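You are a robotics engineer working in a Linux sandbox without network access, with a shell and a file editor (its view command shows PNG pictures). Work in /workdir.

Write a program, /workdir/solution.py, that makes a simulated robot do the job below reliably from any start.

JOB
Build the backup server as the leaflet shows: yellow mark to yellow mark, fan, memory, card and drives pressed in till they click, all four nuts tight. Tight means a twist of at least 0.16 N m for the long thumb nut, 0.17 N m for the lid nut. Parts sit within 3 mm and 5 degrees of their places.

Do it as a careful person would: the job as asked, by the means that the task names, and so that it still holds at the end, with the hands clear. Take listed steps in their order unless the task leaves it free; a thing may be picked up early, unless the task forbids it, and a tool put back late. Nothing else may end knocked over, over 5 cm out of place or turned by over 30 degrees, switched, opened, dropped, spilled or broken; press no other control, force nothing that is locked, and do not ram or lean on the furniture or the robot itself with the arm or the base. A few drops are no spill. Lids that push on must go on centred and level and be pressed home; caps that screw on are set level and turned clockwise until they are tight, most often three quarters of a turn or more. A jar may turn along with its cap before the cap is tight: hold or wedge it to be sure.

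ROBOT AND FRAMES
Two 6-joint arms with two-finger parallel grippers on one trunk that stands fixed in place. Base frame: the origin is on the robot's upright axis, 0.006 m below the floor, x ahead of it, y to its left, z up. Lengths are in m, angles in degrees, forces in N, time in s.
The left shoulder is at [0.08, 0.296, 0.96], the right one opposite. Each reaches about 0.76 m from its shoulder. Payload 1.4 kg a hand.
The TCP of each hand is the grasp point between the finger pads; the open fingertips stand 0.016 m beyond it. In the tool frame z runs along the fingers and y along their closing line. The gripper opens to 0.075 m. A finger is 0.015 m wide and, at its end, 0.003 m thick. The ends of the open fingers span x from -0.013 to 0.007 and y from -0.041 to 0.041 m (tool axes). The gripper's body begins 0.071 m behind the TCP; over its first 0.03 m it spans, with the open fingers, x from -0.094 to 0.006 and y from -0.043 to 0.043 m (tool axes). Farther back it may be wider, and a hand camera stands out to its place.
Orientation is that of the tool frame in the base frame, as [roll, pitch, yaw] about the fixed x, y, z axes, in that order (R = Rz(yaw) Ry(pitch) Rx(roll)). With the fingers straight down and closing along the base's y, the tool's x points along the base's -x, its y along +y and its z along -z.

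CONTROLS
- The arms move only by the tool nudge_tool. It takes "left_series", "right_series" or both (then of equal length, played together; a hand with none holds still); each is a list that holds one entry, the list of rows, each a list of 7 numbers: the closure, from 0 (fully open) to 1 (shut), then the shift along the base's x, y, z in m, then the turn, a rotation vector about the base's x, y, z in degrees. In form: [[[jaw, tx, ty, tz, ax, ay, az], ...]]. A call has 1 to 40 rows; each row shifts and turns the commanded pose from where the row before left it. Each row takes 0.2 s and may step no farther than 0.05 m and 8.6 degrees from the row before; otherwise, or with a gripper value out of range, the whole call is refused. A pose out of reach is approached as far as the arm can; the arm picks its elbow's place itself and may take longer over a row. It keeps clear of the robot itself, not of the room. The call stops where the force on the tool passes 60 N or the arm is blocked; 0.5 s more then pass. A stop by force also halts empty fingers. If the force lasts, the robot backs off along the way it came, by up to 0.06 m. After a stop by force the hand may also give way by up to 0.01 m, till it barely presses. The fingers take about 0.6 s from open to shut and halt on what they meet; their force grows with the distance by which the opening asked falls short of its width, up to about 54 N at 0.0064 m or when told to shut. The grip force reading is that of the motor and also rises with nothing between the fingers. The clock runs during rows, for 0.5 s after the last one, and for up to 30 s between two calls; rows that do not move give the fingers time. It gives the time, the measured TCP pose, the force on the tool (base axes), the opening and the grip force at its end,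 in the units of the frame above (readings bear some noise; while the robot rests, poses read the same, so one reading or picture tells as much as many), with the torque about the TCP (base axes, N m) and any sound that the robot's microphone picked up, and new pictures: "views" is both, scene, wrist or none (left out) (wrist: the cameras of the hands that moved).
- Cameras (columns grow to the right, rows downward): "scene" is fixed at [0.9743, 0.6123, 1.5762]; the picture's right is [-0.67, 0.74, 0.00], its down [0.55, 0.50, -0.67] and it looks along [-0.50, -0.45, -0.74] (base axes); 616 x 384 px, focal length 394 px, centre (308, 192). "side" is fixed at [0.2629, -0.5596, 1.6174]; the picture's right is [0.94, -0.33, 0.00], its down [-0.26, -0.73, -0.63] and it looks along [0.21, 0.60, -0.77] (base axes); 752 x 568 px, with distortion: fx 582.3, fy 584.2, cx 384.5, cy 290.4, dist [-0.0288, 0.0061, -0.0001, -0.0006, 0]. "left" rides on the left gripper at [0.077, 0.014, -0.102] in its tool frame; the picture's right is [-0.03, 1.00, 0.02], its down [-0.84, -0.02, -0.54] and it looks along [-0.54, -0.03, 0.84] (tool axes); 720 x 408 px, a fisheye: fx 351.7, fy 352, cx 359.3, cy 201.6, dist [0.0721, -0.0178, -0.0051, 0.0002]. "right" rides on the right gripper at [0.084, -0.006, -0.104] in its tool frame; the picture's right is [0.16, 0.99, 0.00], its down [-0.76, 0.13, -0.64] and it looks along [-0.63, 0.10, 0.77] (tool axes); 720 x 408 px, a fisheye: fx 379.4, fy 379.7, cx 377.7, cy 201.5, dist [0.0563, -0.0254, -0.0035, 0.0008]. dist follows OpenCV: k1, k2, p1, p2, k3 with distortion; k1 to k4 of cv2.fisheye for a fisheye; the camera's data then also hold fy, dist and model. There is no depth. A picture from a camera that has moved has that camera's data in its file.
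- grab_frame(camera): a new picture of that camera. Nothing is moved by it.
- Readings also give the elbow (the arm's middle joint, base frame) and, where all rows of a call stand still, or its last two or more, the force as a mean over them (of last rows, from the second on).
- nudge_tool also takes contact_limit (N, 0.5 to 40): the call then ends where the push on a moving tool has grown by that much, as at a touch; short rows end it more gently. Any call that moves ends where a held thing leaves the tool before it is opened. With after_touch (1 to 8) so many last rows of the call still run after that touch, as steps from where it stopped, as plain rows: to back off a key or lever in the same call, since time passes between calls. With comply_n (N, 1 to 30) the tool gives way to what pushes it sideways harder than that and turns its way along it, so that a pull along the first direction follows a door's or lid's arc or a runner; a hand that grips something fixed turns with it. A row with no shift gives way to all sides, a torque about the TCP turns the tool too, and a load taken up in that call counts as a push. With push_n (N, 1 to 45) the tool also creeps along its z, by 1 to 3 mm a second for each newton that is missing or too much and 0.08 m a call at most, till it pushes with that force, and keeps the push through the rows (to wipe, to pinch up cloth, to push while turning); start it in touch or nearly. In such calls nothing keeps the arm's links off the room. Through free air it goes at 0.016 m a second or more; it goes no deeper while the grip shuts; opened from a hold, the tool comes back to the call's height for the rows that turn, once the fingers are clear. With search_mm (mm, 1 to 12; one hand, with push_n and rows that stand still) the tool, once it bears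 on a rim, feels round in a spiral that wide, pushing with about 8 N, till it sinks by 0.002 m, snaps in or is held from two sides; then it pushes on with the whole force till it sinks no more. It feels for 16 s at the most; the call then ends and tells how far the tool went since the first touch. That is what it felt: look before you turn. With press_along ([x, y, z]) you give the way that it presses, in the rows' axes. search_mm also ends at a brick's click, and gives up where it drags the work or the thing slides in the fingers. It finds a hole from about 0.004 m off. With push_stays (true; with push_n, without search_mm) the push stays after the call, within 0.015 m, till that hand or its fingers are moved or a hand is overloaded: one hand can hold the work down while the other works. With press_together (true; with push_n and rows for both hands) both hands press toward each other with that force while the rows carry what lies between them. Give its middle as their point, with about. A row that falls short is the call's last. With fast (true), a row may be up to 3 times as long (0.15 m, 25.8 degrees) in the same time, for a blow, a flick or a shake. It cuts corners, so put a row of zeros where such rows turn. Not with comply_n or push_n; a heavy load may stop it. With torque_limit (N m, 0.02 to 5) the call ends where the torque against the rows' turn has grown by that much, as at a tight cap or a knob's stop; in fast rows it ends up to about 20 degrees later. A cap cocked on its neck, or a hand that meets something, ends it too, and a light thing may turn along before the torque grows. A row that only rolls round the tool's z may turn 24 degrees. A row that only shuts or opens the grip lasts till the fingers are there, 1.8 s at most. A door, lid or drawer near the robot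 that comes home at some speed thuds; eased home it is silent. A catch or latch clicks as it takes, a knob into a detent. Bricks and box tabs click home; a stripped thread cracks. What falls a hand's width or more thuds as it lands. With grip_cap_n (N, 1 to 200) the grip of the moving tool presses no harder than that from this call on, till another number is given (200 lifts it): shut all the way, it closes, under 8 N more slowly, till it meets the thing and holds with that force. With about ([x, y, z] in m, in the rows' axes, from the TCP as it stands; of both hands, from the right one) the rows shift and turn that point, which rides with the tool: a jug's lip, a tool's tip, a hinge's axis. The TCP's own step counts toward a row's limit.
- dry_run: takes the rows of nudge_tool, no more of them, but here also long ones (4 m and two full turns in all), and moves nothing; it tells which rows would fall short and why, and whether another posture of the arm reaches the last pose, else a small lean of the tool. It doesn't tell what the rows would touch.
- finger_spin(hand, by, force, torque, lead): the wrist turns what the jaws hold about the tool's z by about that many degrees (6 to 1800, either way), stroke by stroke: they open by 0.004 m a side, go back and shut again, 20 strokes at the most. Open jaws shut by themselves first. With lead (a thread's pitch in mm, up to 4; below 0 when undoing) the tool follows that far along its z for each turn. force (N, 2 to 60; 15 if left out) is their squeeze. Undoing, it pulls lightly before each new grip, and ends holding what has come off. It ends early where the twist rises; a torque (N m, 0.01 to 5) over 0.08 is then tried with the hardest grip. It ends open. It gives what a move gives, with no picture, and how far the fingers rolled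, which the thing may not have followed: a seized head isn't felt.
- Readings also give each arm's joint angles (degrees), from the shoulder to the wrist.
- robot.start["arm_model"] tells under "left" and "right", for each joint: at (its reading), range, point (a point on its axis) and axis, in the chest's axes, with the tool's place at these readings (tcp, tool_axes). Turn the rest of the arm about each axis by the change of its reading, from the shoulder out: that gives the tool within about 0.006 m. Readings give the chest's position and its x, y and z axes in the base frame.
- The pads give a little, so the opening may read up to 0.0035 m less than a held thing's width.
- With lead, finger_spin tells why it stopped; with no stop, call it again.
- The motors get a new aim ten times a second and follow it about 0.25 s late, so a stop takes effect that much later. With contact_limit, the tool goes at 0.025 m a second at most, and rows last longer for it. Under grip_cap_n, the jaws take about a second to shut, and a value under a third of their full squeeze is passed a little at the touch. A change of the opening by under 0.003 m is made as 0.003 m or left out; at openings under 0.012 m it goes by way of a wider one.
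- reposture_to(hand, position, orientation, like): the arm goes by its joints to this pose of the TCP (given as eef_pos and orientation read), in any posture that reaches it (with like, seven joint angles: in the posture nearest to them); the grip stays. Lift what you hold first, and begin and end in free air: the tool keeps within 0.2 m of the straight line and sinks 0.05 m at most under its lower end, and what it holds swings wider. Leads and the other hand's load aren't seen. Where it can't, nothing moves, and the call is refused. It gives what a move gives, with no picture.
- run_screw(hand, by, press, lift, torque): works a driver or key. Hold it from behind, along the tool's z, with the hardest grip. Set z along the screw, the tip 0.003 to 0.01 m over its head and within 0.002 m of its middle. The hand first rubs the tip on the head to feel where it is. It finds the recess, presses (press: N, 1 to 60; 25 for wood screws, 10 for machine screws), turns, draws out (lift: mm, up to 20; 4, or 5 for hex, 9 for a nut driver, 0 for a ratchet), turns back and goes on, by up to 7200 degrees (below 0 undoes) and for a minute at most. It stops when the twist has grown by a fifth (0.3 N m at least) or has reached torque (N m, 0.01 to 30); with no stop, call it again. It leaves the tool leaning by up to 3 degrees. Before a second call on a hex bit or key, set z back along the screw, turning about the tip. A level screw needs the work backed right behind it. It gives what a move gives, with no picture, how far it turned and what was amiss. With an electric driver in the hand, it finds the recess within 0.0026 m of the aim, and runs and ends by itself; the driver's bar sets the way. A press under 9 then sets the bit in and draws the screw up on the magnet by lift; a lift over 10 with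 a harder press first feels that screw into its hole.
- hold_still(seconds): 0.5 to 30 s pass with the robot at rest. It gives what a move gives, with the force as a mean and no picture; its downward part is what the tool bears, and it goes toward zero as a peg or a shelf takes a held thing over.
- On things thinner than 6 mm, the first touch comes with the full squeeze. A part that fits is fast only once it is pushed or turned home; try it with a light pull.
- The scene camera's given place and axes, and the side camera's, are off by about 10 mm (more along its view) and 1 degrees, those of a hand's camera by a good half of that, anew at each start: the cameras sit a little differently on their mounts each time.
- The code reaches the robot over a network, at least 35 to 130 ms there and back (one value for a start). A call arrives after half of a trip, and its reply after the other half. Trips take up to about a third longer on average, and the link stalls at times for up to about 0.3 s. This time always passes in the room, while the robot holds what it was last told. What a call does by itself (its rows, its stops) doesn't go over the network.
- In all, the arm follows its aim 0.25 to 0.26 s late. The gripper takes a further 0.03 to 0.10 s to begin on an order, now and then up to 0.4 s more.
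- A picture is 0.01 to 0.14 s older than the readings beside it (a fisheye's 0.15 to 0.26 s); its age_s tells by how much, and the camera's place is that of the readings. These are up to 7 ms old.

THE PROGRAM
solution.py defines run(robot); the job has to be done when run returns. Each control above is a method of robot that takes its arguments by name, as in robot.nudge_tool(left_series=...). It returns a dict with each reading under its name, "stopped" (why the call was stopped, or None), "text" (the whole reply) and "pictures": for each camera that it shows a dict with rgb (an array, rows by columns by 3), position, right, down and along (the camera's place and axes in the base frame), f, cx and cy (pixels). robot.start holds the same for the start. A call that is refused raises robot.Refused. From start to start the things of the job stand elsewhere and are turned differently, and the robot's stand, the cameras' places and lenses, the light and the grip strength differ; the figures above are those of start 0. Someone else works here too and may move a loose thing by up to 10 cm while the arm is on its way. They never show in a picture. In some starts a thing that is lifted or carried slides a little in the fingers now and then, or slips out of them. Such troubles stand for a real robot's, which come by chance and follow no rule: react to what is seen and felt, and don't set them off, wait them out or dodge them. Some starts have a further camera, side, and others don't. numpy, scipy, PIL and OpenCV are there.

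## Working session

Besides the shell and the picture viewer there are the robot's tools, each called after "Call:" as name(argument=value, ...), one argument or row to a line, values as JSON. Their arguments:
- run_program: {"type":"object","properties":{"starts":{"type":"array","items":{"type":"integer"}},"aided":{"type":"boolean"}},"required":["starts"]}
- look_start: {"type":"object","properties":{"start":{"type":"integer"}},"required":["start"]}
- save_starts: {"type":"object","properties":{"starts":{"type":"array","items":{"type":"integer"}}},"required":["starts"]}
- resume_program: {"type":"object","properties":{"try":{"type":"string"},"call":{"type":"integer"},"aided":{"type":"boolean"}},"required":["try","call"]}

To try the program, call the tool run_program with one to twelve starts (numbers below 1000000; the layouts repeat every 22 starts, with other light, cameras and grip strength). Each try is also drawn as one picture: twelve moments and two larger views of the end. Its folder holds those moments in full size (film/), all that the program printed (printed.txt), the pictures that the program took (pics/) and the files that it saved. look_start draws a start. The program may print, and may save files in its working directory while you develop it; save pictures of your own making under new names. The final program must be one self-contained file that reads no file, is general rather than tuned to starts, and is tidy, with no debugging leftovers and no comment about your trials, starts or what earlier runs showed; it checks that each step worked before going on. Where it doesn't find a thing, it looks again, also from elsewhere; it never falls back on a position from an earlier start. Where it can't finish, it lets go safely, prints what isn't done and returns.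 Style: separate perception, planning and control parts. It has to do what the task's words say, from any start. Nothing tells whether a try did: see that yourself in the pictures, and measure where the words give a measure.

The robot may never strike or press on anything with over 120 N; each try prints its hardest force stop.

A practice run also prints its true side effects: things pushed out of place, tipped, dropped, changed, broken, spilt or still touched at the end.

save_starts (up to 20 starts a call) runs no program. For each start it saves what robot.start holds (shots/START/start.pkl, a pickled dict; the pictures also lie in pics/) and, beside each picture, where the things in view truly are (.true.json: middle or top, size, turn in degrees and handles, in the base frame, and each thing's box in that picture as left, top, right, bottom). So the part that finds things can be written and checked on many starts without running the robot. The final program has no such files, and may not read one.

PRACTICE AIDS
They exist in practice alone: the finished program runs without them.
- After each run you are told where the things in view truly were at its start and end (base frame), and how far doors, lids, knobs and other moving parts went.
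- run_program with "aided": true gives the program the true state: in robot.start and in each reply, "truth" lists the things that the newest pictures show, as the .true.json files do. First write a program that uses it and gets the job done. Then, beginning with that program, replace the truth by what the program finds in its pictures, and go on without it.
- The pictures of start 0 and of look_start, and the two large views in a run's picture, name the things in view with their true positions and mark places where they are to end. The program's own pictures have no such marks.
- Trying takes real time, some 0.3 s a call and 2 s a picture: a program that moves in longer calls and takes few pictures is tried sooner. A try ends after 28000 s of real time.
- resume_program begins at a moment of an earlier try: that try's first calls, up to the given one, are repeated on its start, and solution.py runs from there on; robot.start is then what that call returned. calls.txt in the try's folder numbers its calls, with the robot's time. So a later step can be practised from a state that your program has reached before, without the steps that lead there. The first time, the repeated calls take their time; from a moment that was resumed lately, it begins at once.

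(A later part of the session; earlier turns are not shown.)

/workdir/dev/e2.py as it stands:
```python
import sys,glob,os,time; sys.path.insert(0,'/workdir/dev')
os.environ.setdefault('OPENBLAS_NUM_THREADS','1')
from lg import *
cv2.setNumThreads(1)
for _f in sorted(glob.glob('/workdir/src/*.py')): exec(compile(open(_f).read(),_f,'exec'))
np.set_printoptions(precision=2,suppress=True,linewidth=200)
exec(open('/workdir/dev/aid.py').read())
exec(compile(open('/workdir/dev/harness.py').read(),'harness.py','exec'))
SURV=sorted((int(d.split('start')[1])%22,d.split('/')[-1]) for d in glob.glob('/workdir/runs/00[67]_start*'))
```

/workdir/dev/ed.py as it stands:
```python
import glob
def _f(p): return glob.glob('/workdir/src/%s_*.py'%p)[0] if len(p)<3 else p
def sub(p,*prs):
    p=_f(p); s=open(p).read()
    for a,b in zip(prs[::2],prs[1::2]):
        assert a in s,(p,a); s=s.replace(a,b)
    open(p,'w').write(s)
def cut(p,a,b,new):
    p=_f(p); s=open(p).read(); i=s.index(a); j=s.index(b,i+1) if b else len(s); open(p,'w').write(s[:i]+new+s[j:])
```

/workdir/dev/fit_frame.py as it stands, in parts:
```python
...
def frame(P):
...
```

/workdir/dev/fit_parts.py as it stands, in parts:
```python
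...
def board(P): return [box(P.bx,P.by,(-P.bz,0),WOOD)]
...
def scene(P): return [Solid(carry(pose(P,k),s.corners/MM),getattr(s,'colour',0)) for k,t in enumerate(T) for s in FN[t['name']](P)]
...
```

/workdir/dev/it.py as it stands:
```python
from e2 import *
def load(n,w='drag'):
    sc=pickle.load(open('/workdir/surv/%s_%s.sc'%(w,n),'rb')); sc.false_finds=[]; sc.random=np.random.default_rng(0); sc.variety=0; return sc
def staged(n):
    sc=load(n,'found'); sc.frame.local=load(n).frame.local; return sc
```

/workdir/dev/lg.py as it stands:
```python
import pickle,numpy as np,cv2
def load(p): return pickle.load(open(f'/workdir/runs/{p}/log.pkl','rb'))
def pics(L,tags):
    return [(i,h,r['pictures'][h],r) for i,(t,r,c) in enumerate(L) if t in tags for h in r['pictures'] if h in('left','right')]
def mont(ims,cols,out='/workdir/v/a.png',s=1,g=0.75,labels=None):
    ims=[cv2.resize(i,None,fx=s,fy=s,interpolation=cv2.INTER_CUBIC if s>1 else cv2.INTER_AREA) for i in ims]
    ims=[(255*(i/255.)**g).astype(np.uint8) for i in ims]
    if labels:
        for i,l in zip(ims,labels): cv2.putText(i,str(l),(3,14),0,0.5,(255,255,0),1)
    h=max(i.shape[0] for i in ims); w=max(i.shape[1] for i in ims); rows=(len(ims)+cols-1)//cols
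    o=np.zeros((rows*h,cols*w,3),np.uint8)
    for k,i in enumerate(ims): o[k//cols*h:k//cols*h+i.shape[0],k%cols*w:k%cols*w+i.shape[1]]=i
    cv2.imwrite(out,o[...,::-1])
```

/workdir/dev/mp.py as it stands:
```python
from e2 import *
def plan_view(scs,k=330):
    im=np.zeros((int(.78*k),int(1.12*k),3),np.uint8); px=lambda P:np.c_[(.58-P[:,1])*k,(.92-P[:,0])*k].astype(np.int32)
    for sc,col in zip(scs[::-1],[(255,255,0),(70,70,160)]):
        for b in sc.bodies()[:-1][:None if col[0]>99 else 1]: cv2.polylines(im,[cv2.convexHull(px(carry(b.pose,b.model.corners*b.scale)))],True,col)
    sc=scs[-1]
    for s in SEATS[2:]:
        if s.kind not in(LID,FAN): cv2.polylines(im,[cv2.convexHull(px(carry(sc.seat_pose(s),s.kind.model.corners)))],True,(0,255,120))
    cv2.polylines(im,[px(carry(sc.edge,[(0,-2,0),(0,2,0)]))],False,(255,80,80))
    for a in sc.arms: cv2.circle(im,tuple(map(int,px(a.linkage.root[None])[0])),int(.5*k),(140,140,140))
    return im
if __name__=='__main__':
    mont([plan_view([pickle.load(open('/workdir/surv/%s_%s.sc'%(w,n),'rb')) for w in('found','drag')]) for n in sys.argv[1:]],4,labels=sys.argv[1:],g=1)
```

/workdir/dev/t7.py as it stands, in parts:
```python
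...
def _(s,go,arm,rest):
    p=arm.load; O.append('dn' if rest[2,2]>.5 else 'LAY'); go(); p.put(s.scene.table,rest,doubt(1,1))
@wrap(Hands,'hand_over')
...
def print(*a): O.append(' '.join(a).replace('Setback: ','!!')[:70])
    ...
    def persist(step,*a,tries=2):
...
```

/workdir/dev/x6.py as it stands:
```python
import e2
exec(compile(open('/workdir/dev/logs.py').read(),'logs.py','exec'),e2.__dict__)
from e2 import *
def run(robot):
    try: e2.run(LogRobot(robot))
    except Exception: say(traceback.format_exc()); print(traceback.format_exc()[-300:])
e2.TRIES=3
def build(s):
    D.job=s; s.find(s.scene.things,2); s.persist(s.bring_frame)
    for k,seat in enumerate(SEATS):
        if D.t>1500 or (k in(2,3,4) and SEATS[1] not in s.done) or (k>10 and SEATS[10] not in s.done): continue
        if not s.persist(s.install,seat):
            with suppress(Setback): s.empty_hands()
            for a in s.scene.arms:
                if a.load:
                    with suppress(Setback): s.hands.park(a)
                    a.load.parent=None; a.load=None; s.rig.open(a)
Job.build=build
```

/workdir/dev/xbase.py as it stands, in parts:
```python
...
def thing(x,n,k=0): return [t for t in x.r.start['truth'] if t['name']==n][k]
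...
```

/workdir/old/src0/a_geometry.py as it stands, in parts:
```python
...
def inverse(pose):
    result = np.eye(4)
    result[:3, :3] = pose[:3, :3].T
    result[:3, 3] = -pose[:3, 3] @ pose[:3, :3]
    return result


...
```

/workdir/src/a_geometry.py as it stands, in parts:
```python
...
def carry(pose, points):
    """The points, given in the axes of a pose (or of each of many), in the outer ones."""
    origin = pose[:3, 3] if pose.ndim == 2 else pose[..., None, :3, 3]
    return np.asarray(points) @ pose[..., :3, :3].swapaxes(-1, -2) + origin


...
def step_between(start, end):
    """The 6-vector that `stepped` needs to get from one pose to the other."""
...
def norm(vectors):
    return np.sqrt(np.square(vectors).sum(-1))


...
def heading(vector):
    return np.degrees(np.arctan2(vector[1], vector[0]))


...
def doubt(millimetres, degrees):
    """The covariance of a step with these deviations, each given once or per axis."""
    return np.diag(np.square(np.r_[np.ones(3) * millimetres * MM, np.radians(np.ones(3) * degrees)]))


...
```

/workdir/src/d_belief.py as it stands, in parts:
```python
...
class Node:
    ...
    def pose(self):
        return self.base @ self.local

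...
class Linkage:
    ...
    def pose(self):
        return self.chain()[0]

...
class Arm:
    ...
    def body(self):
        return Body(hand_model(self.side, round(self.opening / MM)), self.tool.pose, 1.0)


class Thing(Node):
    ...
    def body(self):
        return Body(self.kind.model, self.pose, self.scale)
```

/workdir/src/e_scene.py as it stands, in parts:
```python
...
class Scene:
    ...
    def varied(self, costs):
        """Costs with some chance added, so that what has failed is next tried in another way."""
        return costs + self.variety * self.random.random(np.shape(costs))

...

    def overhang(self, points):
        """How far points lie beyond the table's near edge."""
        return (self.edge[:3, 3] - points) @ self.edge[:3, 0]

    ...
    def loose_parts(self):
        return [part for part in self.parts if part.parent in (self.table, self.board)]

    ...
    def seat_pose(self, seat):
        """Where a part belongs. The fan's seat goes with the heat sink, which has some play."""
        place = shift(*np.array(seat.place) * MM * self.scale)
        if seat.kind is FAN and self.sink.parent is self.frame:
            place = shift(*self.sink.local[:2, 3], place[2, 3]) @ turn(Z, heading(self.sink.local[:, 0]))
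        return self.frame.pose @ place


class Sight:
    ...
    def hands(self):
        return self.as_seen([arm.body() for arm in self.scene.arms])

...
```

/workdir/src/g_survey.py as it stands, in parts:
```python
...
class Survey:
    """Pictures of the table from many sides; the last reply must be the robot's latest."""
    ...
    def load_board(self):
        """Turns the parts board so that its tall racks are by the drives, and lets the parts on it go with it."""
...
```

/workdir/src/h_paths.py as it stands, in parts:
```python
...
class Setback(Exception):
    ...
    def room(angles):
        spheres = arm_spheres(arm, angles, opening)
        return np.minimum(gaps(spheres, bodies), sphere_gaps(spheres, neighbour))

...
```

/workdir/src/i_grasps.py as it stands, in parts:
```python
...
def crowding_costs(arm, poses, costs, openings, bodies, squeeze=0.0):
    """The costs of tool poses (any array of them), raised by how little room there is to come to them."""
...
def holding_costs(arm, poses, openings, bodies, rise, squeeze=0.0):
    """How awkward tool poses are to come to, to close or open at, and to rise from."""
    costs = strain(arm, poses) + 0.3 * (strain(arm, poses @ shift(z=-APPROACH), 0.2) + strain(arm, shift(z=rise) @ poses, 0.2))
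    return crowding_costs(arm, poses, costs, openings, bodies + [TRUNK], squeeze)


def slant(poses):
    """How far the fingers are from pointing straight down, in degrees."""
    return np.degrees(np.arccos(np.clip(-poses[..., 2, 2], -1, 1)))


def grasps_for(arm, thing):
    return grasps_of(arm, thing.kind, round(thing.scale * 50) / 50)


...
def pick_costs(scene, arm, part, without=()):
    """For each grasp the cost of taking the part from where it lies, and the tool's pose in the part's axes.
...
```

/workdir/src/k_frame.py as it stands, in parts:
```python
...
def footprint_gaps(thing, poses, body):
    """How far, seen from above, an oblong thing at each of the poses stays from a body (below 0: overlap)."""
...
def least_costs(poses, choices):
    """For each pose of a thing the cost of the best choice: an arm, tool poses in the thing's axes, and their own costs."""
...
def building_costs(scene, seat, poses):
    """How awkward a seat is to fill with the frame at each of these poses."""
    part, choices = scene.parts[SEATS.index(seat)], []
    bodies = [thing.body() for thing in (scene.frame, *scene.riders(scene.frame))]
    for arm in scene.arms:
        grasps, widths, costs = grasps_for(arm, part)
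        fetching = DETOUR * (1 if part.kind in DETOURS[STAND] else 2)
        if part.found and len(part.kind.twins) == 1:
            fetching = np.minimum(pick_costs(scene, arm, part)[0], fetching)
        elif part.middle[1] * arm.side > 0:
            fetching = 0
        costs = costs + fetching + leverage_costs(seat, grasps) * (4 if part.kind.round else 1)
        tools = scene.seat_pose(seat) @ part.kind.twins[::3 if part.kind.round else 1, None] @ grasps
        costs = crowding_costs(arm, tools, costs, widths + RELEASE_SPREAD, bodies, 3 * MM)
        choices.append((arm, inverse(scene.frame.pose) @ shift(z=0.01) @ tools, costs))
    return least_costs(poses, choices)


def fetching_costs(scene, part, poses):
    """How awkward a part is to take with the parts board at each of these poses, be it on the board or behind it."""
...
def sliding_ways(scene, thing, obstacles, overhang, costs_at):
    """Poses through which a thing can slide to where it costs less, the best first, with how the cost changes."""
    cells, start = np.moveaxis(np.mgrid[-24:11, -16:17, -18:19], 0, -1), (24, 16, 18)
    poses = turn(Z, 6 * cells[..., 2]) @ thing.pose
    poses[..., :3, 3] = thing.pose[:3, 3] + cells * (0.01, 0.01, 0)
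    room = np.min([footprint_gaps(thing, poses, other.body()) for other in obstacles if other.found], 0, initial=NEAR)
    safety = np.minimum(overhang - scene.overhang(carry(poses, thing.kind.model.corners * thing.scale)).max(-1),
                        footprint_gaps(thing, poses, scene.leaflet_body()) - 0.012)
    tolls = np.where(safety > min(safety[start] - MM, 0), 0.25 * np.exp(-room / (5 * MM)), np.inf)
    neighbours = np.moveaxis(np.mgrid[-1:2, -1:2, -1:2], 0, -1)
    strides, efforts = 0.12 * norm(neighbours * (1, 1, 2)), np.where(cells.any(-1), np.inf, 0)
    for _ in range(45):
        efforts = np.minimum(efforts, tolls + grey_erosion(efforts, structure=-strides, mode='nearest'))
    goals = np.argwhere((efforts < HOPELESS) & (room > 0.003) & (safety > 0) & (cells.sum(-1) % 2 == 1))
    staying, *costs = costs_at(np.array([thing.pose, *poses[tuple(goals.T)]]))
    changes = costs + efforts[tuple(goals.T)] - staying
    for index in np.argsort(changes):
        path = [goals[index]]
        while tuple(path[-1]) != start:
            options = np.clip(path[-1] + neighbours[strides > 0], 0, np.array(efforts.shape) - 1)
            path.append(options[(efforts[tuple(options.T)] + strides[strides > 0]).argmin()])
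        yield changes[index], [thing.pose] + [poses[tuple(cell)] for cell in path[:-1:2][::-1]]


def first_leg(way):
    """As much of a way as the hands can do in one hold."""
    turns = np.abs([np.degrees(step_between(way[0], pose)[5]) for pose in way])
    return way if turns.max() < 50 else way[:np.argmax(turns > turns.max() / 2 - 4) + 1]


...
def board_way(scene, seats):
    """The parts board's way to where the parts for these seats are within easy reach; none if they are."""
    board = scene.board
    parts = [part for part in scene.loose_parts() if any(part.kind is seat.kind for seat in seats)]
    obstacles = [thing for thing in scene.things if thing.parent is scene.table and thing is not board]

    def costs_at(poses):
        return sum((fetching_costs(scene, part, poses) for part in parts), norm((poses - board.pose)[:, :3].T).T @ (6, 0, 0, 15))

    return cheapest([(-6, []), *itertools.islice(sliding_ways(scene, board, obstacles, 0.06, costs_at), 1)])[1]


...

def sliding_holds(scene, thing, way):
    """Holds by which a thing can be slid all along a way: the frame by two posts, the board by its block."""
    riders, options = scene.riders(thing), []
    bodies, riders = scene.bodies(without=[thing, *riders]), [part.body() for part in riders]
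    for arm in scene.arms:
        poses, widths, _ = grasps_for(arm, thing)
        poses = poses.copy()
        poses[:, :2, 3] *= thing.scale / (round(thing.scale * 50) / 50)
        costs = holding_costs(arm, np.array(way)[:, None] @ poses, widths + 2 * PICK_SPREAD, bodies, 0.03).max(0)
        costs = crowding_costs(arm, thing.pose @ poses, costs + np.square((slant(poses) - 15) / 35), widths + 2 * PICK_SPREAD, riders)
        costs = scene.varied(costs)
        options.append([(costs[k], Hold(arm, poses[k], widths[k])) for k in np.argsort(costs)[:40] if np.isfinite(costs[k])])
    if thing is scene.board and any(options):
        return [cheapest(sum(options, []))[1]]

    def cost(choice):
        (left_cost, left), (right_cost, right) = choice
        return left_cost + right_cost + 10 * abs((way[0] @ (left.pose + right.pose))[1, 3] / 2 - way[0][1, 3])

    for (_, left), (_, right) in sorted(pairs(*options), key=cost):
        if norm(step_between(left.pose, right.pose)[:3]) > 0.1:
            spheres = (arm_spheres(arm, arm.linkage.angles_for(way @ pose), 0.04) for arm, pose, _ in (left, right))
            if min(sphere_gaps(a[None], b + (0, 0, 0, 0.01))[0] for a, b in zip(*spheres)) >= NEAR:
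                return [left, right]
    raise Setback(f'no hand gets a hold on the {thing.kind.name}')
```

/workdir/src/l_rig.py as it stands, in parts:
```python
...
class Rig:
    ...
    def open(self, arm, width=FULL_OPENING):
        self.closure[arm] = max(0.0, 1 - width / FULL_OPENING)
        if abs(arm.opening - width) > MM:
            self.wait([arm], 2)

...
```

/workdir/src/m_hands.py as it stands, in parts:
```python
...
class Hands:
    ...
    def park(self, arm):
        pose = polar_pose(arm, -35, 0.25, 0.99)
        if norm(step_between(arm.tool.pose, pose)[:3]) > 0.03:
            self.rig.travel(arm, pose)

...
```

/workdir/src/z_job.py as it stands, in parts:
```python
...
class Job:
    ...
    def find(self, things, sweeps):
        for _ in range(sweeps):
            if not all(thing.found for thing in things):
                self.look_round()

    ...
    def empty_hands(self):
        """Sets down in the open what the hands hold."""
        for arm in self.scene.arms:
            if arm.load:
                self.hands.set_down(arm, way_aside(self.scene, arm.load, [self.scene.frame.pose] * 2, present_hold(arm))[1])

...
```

```bash
cd /workdir/dev; cat > tmp.py <<'EOF'
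from ed import *
sub('k','''        return sum((fetching_costs(scene, part, poses) for part in parts), norm((poses - board.pose)[:, :3].T).T @ (6, 0, 0, 15))''',
'''        upheaval = 15 * norm((poses - board.pose)[:, :3, 3]) + 6 * norm((poses - board.pose)[:, :3, 0])
        return upheaval + sum(fetching_costs(scene, part, poses) for part in parts)''')
EOF
python tmp.py; time python t7.py 'a*'
```

```text
a00 t755 cpu40 l(0,0) dn FRAME 0.42,0.11,-86 |3:r(70,7) LAY l(41,4)w12 BOARD -120,10,-11 !!no hand gets a hold on the parts board. SURVEY BOARD -120,10,-11 !!no hand gets a hold on the parts board. |7:l(40,27) => r(160,6) => l(20,28) BOARD -99,-50,0 back |11:l(20,2) sp105/25
a01 t699 cpu35 l(0,0) dn FRAME 0.42,-0.04,-92 |3:r(100,6) LAY r(50,5) dn r(0,0) BOARD -60,-10,0 back |11:l(0,0) dn r(0,0)
a02 t815 cpu38 r(0,0) dn FRAME 0.50,-0.06,137 |2:r(50,5) c10 |3:r(60,6) dn r(10,1) sp150/25 FRAME 0.47,-0.05,143 |6:r(30,30) c9 l(30,3) dn FRAME 0.53,-0.03,95 FRAME 0.49,0.02,47 |10:l(43,32)w16 dn l(40,46) c8 NOWATCH
a03 t705 cpu33 FRAME 0.49,0.04,-33 FRAME 0.43,-0.02,-3 BOARD -60,-10,0 back FRAME 0.44,0.04,21
a04 t1031 cpu78 l(10,1) dn r(0,0) dn FRAME 0.42,0.03,-89 FRAME 0.48,0.06,-137 FRAME 0.42,0.03,-89 FRAME 0.48,0.06,-137 |3:r(51,5)w12 dn l(0,0) FRAME 0.46,0.04,-167 FRAME 0.48,0.05,139 FRAME 0.42,0.03,97 |6:r(0,0) => l(110,46) => r(20,21) |8:r(51,4)w19 c8 |9:r(50,27)w8 => l(30,30) |12:r(10,1) sp135/25
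a05 t827 cpu38 FRAME 0.43,0.08,-5 |1:r(41,5)w18 |2:r(50,5) dn r(20,2) |3:r(60,6) c13 |7:r(90,33) => l(20,2) l(0,0) dn FRAME 0.47,0.13,-53 FRAME 0.40,0.12,-95 BOARD -120,-10,0 back |11:l(20,2) sp135/25
a06 t579 cpu27 FRAME 0.40,0.07,-5 |3:r(60,6) c14 |4:r(21,15)w17
a07 t672 cpu33 r(0,0) dn FRAME 0.41,-0.06,-90 |2:r(100,6) LAY r(50,5) dn r(0,0) |3:r(100,6) LAY r(50,5) dn r(0,0) |4:r(50,2) c8 |9:r(13,2)w8
a08 t717 cpu71 r(10,1) dn r(20,2) dn FRAME 0.43,0.03,92 |6:r(10,2) => l(120,48) => r(20,22) |8:r(60,34)w8 => l(30,6) |9:r(60,4)w12 => l(30,31) |12:r(10,1) sp135/16
a09 t645 cpu31 l(10,1) dn FRAME 0.39,-0.04,94 BOARD -60,-10,0 back |12:r(13,2)w8
a10 t974 cpu58 l(10,1) dn FRAME 0.47,0.03,-4 |2:r(40,4) c6 |3:r(110,7) LAY r(50,5) c8 |4:r(21,16)w8 BOARD -30,-30,5 back l(40,4) dn FRAME 0.51,0.08,-46 FRAME 0.44,0.06,-94 |8:r(60,4)w12 => l(30,31) |9:r(60,4)w19 c15 FRAME 0.52,0.08,-40 FRAME 0.52,0.08,2 FRAME 0.50,0.08,44
a11 t638 cpu29 l(0,0) dn FRAME 0.40,-0.01,-89 BOARD -70,0,0 back
a12 t593 cpu24 l(0,0) dn FRAME 0.40,0.10,-174 |6:r(30,19) c7
a13 t598 cpu31 r(10,1) dn FRAME 0.40,-0.03,-90 |3:r(100,6) LAY r(50,5) dn r(0,0) |4:!!no processor fan was within reach. !!no processor fan was within reach. |9:r(8,1)w8
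a14 t609 cpu35 r(20,2) dn FRAME 0.51,-0.11,-176 FRAME 0.45,-0.09,-134 |3:r(60,6) c11 |4:r(31,1)w8 |7:r(30,7) c8 |10:!!no server lid was within reach. !!no server lid was within reach. |12:!!no lid nut was within reach. !!no lid nut was within reach.
a15 t637 cpu30 l(0,0) dn FRAME 0.39,-0.03,-82 BOARD -89,0,0 back
a16 t798 cpu42 r(0,0) dn l(0,0) dn l(10,1) dn FRAME 0.60,0.02,51 FRAME 0.46,0.01,87 |7:r(90,33) => l(30,3) BOARD -80,10,0 back |12:l(10,1) dn r(20,2) sp135/25
a17 t713 cpu33 l(0,0) dn FRAME 0.44,-0.10,-91 |2:r(60,6) dn r(0,0) |3:r(90,7) LAY r(50,5) dn r(0,0) |4:r(50,4)w18 c8 BOARD -60,-10,0 back
a18 t745 cpu38 l(20,1) dn l(0,0) dn l(0,0) dn FRAME 0.41,-0.02,-89 |2:r(50,5) dn r(0,0) |3:r(50,5) dn r(0,0) BOARD -70,-20,0 back |11:l(10,1) dn r(0,0)
a19 t726 cpu44 r(10,1) dn l(0,0) dn FRAME 0.47,-0.07,87 |3:r(60,6) dn r(0,0) |7:r(13,1)w8 => l(120,29) => r(10,0) |8:r(60,35)w19 => l(30,6) |9:r(52,9)w26 c9 |12:r(10,1) sp150/25
a20 t726 cpu43 FRAME 0.47,0.12,-175 |3:r(100,7) LAY r(60,6) dn l(20,2) |4:r(50,15) c9 |5:r(30,30) c7 |6:l(20,3) => r(120,49) => l(10,2) |7:l(40,9) c9 BOARD -90,-19,0 back |12:l(20,2) sp120/25
a21 t884 cpu37 r(0,0) dn r(30,3) dn FRAME 0.42,0.07,-93 |2:r(50,5) dn r(0,0) |3:r(100,7) LAY r(50,5) c8 FRAME 0.48,0.08,-51 FRAME 0.45,0.04,-3 FRAME 0.49,0.08,-45 FRAME 0.42,0.06,-93 |9:r(50,3)w8 c8 |11:r(10,1) sp150/25
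real	7m19.593s
user	14m19.594s
sys	0m9.433s
```

```bash
cd /workdir/dev; python mp.py a00 a04 a08 a10 a13 a14 a19 a21; cat > tmp.py <<'EOF'
from it import *
import e2
for n in 'a08','a19','a10','a04':
    sc=load(n)
    board=sc.board
    print(n,'frame',sc.frame.pose[:2,3].round(3),round(heading(sc.frame.pose[:,0])),'board',board.pose[:2,3].round(3),round(heading(board.pose[:,0])))
    for p in sc.parts[:5]+sc.parts[5:8]: p.put(sc.frame,sc.seat_pose(SEATS[sc.parts.index(p)]),doubt(1,1))
    parts=[p for p in sc.loose_parts() if p.kind is DRIVE]
    obstacles=[t for t in sc.things if t.parent is sc.table and t is not board]
    print([(t.kind.name,round(1e3*footprint_gaps(board,board.pose[None],t.body())[0])) for t in obstacles], 'overhang',sc.overhang(carry(board.pose,board.kind.model.corners*board.scale)).max())
    f=lambda poses: sum((fetching_costs(sc,p,poses) for p in parts),15*norm(poses[:,:3,3]-board.pose[:3,3]))
    for c,w in itertools.islice(sliding_ways(sc,board,obstacles,0.06,f),1): print(round(c,1),(step_between(w[0],w[-1])*TO_ROW)[[0,1,5]].round(3))
EOF
python tmp.py
```

```text
a08 frame [0.43 0.03] 92 board [ 0.51 -0.27] -97
[('server frame', 13), ('lid board', 317), ('server lid', 311), ('lid nut', -60), ('lid nut', -71)] overhang -0.03209124634922649
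a19 frame [ 0.47 -0.07] 87 board [ 0.55 -0.35] -100
[('server frame', 5), ('lid board', 290), ('server lid', 316), ('lid nut', -69), ('lid nut', 333)] overhang -0.03689656776707277
a10 frame [0.5  0.08] 44 board [ 0.55 -0.21] -89
[('server frame', 7), ('lid board', 329), ('server lid', 340), ('lid nut', 458), ('lid nut', -41)] overhang -0.07589365139708017
a04 frame [0.42 0.04] 97 board [ 0.54 -0.24] -94
[('server frame', 5), ('lid board', 319), ('server lid', 351), ('lid nut', 387), ('lid nut', -48)] overhang -0.07064983996981673
```

View /workdir/v/a.png

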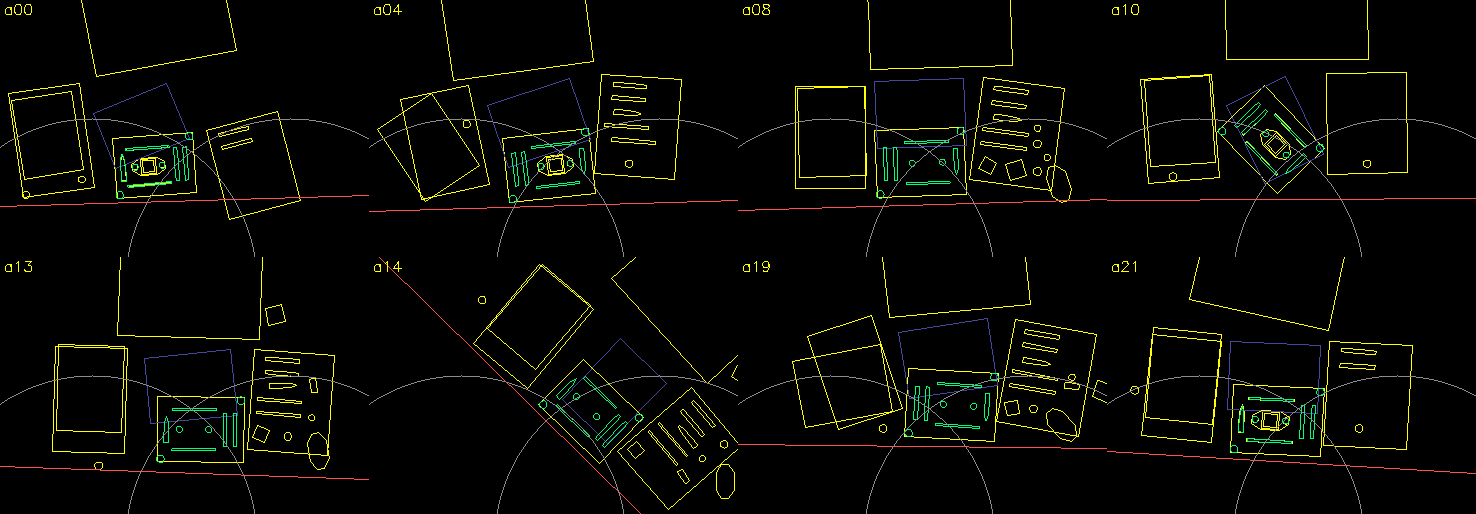

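```bash
cd /workdir/dev; sed -i 's/p.put(s.scene.table,rest,doubt(1,1))/p.put(p.parent,rest,doubt(1,1))/' t7.py; cat > tmp.py <<'EOF'
from it import *
import e2
sc=load('a04','found'); Survey.load_board(types.SimpleNamespace(scene=sc))
for p in sc.parts:
    if p.kind is LID_NUT: p.parent=None
def fp(p): return np.r_[p[:2,3].round(2),round(heading(p[:,0]))]
for k in range(4):
    stage=COOLING
    def each(poses): return np.array([building_costs(sc,seat,poses) for seat in SEATS])
    W=np.array([1 if s in stage else .5 for s in SEATS])
    c,w=next(sliding_ways(sc,sc.frame,(sc.board,sc.lid_board,sc.lid),-0.012,lambda P:W@each(P)))
    E=each(np.array([w[0],w[-1]]))
    print(fp(w[0]),E[:,0].round(),round(W@E[:,0],1),'\n ->',fp(w[-1]),E[:,1].round(),round(W@E[:,1],1),'change',round(c,1))
    l=first_leg(w); sc.frame.local=inverse(sc.frame.base)@l[-1]
EOF
python tmp.py
```

```text
[  0.55   0.06 -71.  ] [14.  6. 14.  8.  5. 17.  6. 12.  4.  4.  3. 45.  0.] 92.5 
 -> [  0.42   0.03 -89.  ] [ 2.  1.  0.  5.  1. 10.  1. 12.  0.  0.  0.  9.  0.] 24.5 change -65.8
[  0.42   0.03 -89.  ] [13.  1.  0.  5.  1. 10.  1. 12.  0.  0.  0.  9.  0.] 35.5 
 -> [   0.45    0.   -179.  ] [ 2.  1.  0.  6.  1.  1.  7.  9.  0.  0.  1.  1. 11.] 25.5 change -5.4
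[   0.48    0.06 -137.  ] [ 5.  3.  3.  8.  3. 11. 12. 14.  0.  0.  1.  6.  0.] 44.0 
 -> [  0.42   0.03 -89.  ] [ 2.  1.  0.  5.  1. 10.  1. 12.  0.  0.  0.  9.  0.] 24.9 change -16.6
[  0.42   0.03 -89.  ] [13.  1.  0.  5.  1. 10.  1. 12.  0.  0.  0.  9.  0.] 35.5 
 -> [   0.45    0.   -179.  ] [ 2.  1.  0.  6.  1.  1.  7.  9.  0.  0.  1.  1. 11.] 25.5 change -5.4
```

```bash
cd /workdir/dev; cat > tmp.py <<'EOF'
from ed import *
sub('k','''    bodies = [thing.body() for thing in (scene.frame, *scene.riders(scene.frame))]
''','''    server = [scene.frame, *scene.riders(scene.frame)]
''','pick_costs(scene, arm, part)[0], fetching)','pick_costs(scene, arm, part, server)[0], fetching)',
'widths + RELEASE_SPREAD, bodies, 3 * MM)','widths + RELEASE_SPREAD, [thing.body() for thing in server], 3 * MM)',
'norm(neighbours * (1, 1, 2))','norm(neighbours * (1, 1, 3))',
'''        return upheaval + sum(fetching_costs(scene, part, poses) for part in parts)''',
'''        return upheaval + 0.5 * least_costs(poses, handles) + sum(fetching_costs(scene, part, poses) for part in parts)''',
'''and thing is not board]
''','''and thing is not board]
    handles = [(arm, *sliding_grasps(scene, arm, board)[::2]) for arm in scene.arms]
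''')
cut('k','def sliding_holds','''        options.append([(costs[k]''','''def sliding_grasps(scene, arm, thing):
    """The grasps on the frame's posts or the parts board's block, as far as what rides on the thing leaves room."""
    poses, widths, _ = grasps_for(arm, thing)
    poses, riders = poses.copy(), [part.body() for part in scene.riders(thing)]
    poses[:, :2, 3] *= thing.scale / (round(thing.scale * 50) / 50)
    costs = crowding_costs(arm, thing.pose @ poses, np.square((slant(poses) - 15) / 35), widths + 2 * PICK_SPREAD, riders)
    return Grasps(poses, widths, costs)


def sliding_holds(scene, thing, way):
    """Holds by which a thing can be slid all along a way: the frame by two posts, the board by its block."""
    bodies, options = scene.bodies(without=[thing, *scene.riders(thing)]), []
    for arm in scene.arms:
        poses, widths, costs = sliding_grasps(scene, arm, thing)
        costs = scene.varied(costs + holding_costs(arm, np.array(way)[:, None] @ poses, widths + 2 * PICK_SPREAD, bodies, 0.03).max(0))
''')
cut('/workdir/dev/x6.py','e2.TRIES=3',None,'''def build(s):
    D.job=s; s.find(s.scene.things,2)
    for stage in STAGES:
        s.persist(s.bring_frame,stage,tries=3)
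        if stage in (SLOTS,BAYS): s.persist(s.bring_board,stage,tries=2)
        for n,seat in enumerate(stage+SLOTS*(stage is BAYS)):
            k=SEATS.index(seat)
            if D.t>1900 or (k in(2,3,4) and SEATS[1] not in s.done) or (k>10 and SEATS[10] not in s.done) or (n>=len(stage) and seat not in s.done): continue
            if not s.persist(s.install,seat,tries=4):
                with suppress(Setback): s.empty_hands()
                for a in s.scene.arms:
                    if a.load:
                        with suppress(Setback): s.hands.park(a)
                        a.load.parent=None; a.load=None; s.rig.open(a)
        s.persist(s.return_board,tries=2)
Job.build=build
''')
EOF
python tmp.py; time python t7.py a00 a04 a08 a13
```

```text
a00 t748 cpu35 l(0,0) dn FRAME 0.42,0.11,-86 |3:r(70,7) LAY l(41,4)w12 BOARD -120,10,-11 back BOARD -99,-50,0 back |11:l(20,2) sp105/25
a04 t911 cpu53 l(10,1) dn r(0,0) dn FRAME 0.42,0.03,-89 |0:r(10,1) => l(150,1) => r(10,1) |3:r(51,5)w12 c10 |5:r(30,28) c8 |7:r(20,2) => l(140,29) => r(30,7) BOARD -109,-19,0 back FRAME 0.49,0.05,-35 FRAME 0.48,0.06,-5 FRAME 0.47,0.09,25
a08 t720 cpu51 r(10,1) dn r(20,2) dn FRAME 0.43,0.03,92 |6:r(10,2) => l(120,48) => r(20,22) BOARD -80,-10,0 back |12:r(10,1) sp135/16
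a13 t649 cpu39 r(10,1) dn FRAME 0.40,-0.02,-84 |3:r(100,6) LAY r(50,5) dn r(0,0) |4:!!no processor fan was within reach. !!no processor fan was within reach. BOARD -49,0,0 back
real	1m35.699s
user	2m56.915s
sys	0m2.009s
```

```bash
cd /workdir/dev; echo "()" > fast.txt; sed -i 's/D.t>1900/D.t>2600/' x6.py; python -c "import x6"; cat ../solution.py; cat harness.py lg.py | head -150
```

```text
import sys; sys.path.insert(0,'/workdir/dev')
from x6 import run
# dev harness: logging robot, aided acquisition, checkpoints
PART_KINDS=tuple(s.kind for s in SEATS)
import pickle,time,traceback,copyreg,sys,types
_mod=types.ModuleType('sol'); _mod.__dict__.update({k:v for k,v in globals().items() if isinstance(v,type)}); sys.modules['sol']=_mod
for _k,_v in list(globals().items()):
    if isinstance(_v,type) and _v.__module__ in(__name__,'builtins','sol') and _k==_v.__name__: _v.__module__='sol'
def _kind(n): return [v for v in globals().values() if isinstance(v,Kind) and v.name==n][0]
_kind.__module__='sol'; _mod._kind=_kind
Kind.__reduce__=lambda s:(_kind,(s.name,))
class D: truth=[]; n=0; t=0; quiet=False
def say(*a):
    with open('say.txt','a') as f: print(*a,file=f)
class LogRobot:
    def __init__(s,robot):
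        s.robot=robot; s.start=robot.start; s.Refused=robot.Refused; s.f=open('log.pk','wb'); s.note('start',{},robot.start)
    def note(s,name,kw,r):
        pickle.dump((name,kw,r),s.f); s.f.flush(); D.t=r.get('t',D.t); D.last=r
        if r.get('truth'): D.truth=r['truth']+[t for t in D.truth if sum(o['name']==t['name'] for o in r['truth'])<sum(k.name==t['name'] for k in PART_KINDS+(FRAME,))+(t['name'].endswith('board')) and not any(o['name']==t['name'] and norm(np.array(o['centre'])-t['centre'])<.012 for o in r['truth'])]
    def __getattr__(s,name):
        def f(**kw):
            r=getattr(s.robot,name)(**kw); D.n+=1; s.note(name,kw,r)
            ex=[l for l in r['text'].split('\n') if not l.startswith(('t:','left_','right_','left joints allow','right joints allow','chest','stops so far','stopped'))]
            if (ex or r.get('stopped')) and name!='grab_frame': say('   #%d'%D.n,name,r.get('stopped'),'|',' / '.join(ex)[:400])
            return r
        return f
def true_rel(scene,th):
    """true middle of a thing in the frame's axes (nominal mm), yaw, tilt"""
    f=[t for t in D.truth if t['name']=='server frame'][0]; s0=f['size'][0]/.26
    t=min((t for t in D.truth if t['name']==th.kind.name),key=lambda t:norm(th.middle-t['centre']))
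    p=carry(inverse(true_poses(f,FRAME,s0)[0]),t['centre'])/s0
    return np.r_[(p-turn(Z,t['yaw']-f['yaw'])[:3,:3]@th.kind.model.middle)*1000,wrapped(t['yaw']-f['yaw']),t['tilt']]
def checkpoint(obj,name):
    pickle.dump((obj,D.truth),open('ck_%s_%d.pkl'%(name,D.n),'wb')); say('== checkpoint',name,'call',D.n,'t',D.t,'cpu %.0f'%time.process_time())
Rig.__getstate__=lambda s:{k:v for k,v in s.__dict__.items() if k!='robot'}
def read_log(run):
    with open('/workdir/runs/%s/log.pk'%run,'rb') as f:
        while True:
            try: yield pickle.load(f)
            except Exception: return
class FakeRobot:
    """kinematics only"""
    class Refused(Exception): pass
    def __init__(s,scene):
        s.p={a.name:a.reading.copy() for a in scene.arms}; s.w={a.name:a.opening for a in scene.arms}; s.t=0; s.start=s.reply()
    def reply(s):
        from scipy.spatial.transform import Rotation as Ro
        r=dict(t=s.t,stopped=None,text='t:',pictures={})
        for h,p in s.p.items(): r.update({h+'_eef_pos':p[:3,3].tolist(),h+'_orientation':Ro.from_matrix(p[:3,:3]).as_euler('xyz',degrees=True),h+'_grip_width':s.w[h],h+'_ft_force':[0,0,0],h+'_mean force':[0,0,0],h+'_wrist_torque':[0,0,0],h+'_gripper_force':0})
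        return r
    def nudge_tool(s,**kw):
        k=3 if kw.get('fast') else 1
        for h in s.p:
            for row in kw.get(h+'_series',[[]])[0]:
                row=np.array(row); assert norm(row[1:4])<=.05*k and norm(row[4:])<=8.6*k and 0<=row[0]<=1,row
                s.p[h]=stepped(s.p[h],np.r_[row[1:4],np.radians(row[4:])]); s.w[h]=max(.075*(1-row[0]),getattr(D,'width',.01)*(row[0]==1)); s.t+=.2
        s.t+=.6; return s.reply()
    def finger_spin(s,**kw): return s.reply()
def restore(path):
    j,D.truth=pickle.load(open(glob.glob('/workdir/runs/'+path)[0],'rb')); return j
import pickle,numpy as np,cv2
def load(p): return pickle.load(open(f'/workdir/runs/{p}/log.pkl','rb'))
def pics(L,tags):
    return [(i,h,r['pictures'][h],r) for i,(t,r,c) in enumerate(L) if t in tags for h in r['pictures'] if h in('left','right')]
def mont(ims,cols,out='/workdir/v/a.png',s=1,g=0.75,labels=None):
    ims=[cv2.resize(i,None,fx=s,fy=s,interpolation=cv2.INTER_CUBIC if s>1 else cv2.INTER_AREA) for i in ims]
    ims=[(255*(i/255.)**g).astype(np.uint8) for i in ims]
    if labels:
        for i,l in zip(ims,labels): cv2.putText(i,str(l),(3,14),0,0.5,(255,255,0),1)
    h=max(i.shape[0] for i in ims); w=max(i.shape[1] for i in ims); rows=(len(ims)+cols-1)//cols
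    o=np.zeros((rows*h,cols*w,3),np.uint8)
    for k,i in enumerate(ims): o[k//cols*h:k//cols*h+i.shape[0],k%cols*w:k%cols*w+i.shape[1]]=i
    cv2.imwrite(out,o[...,::-1])
```

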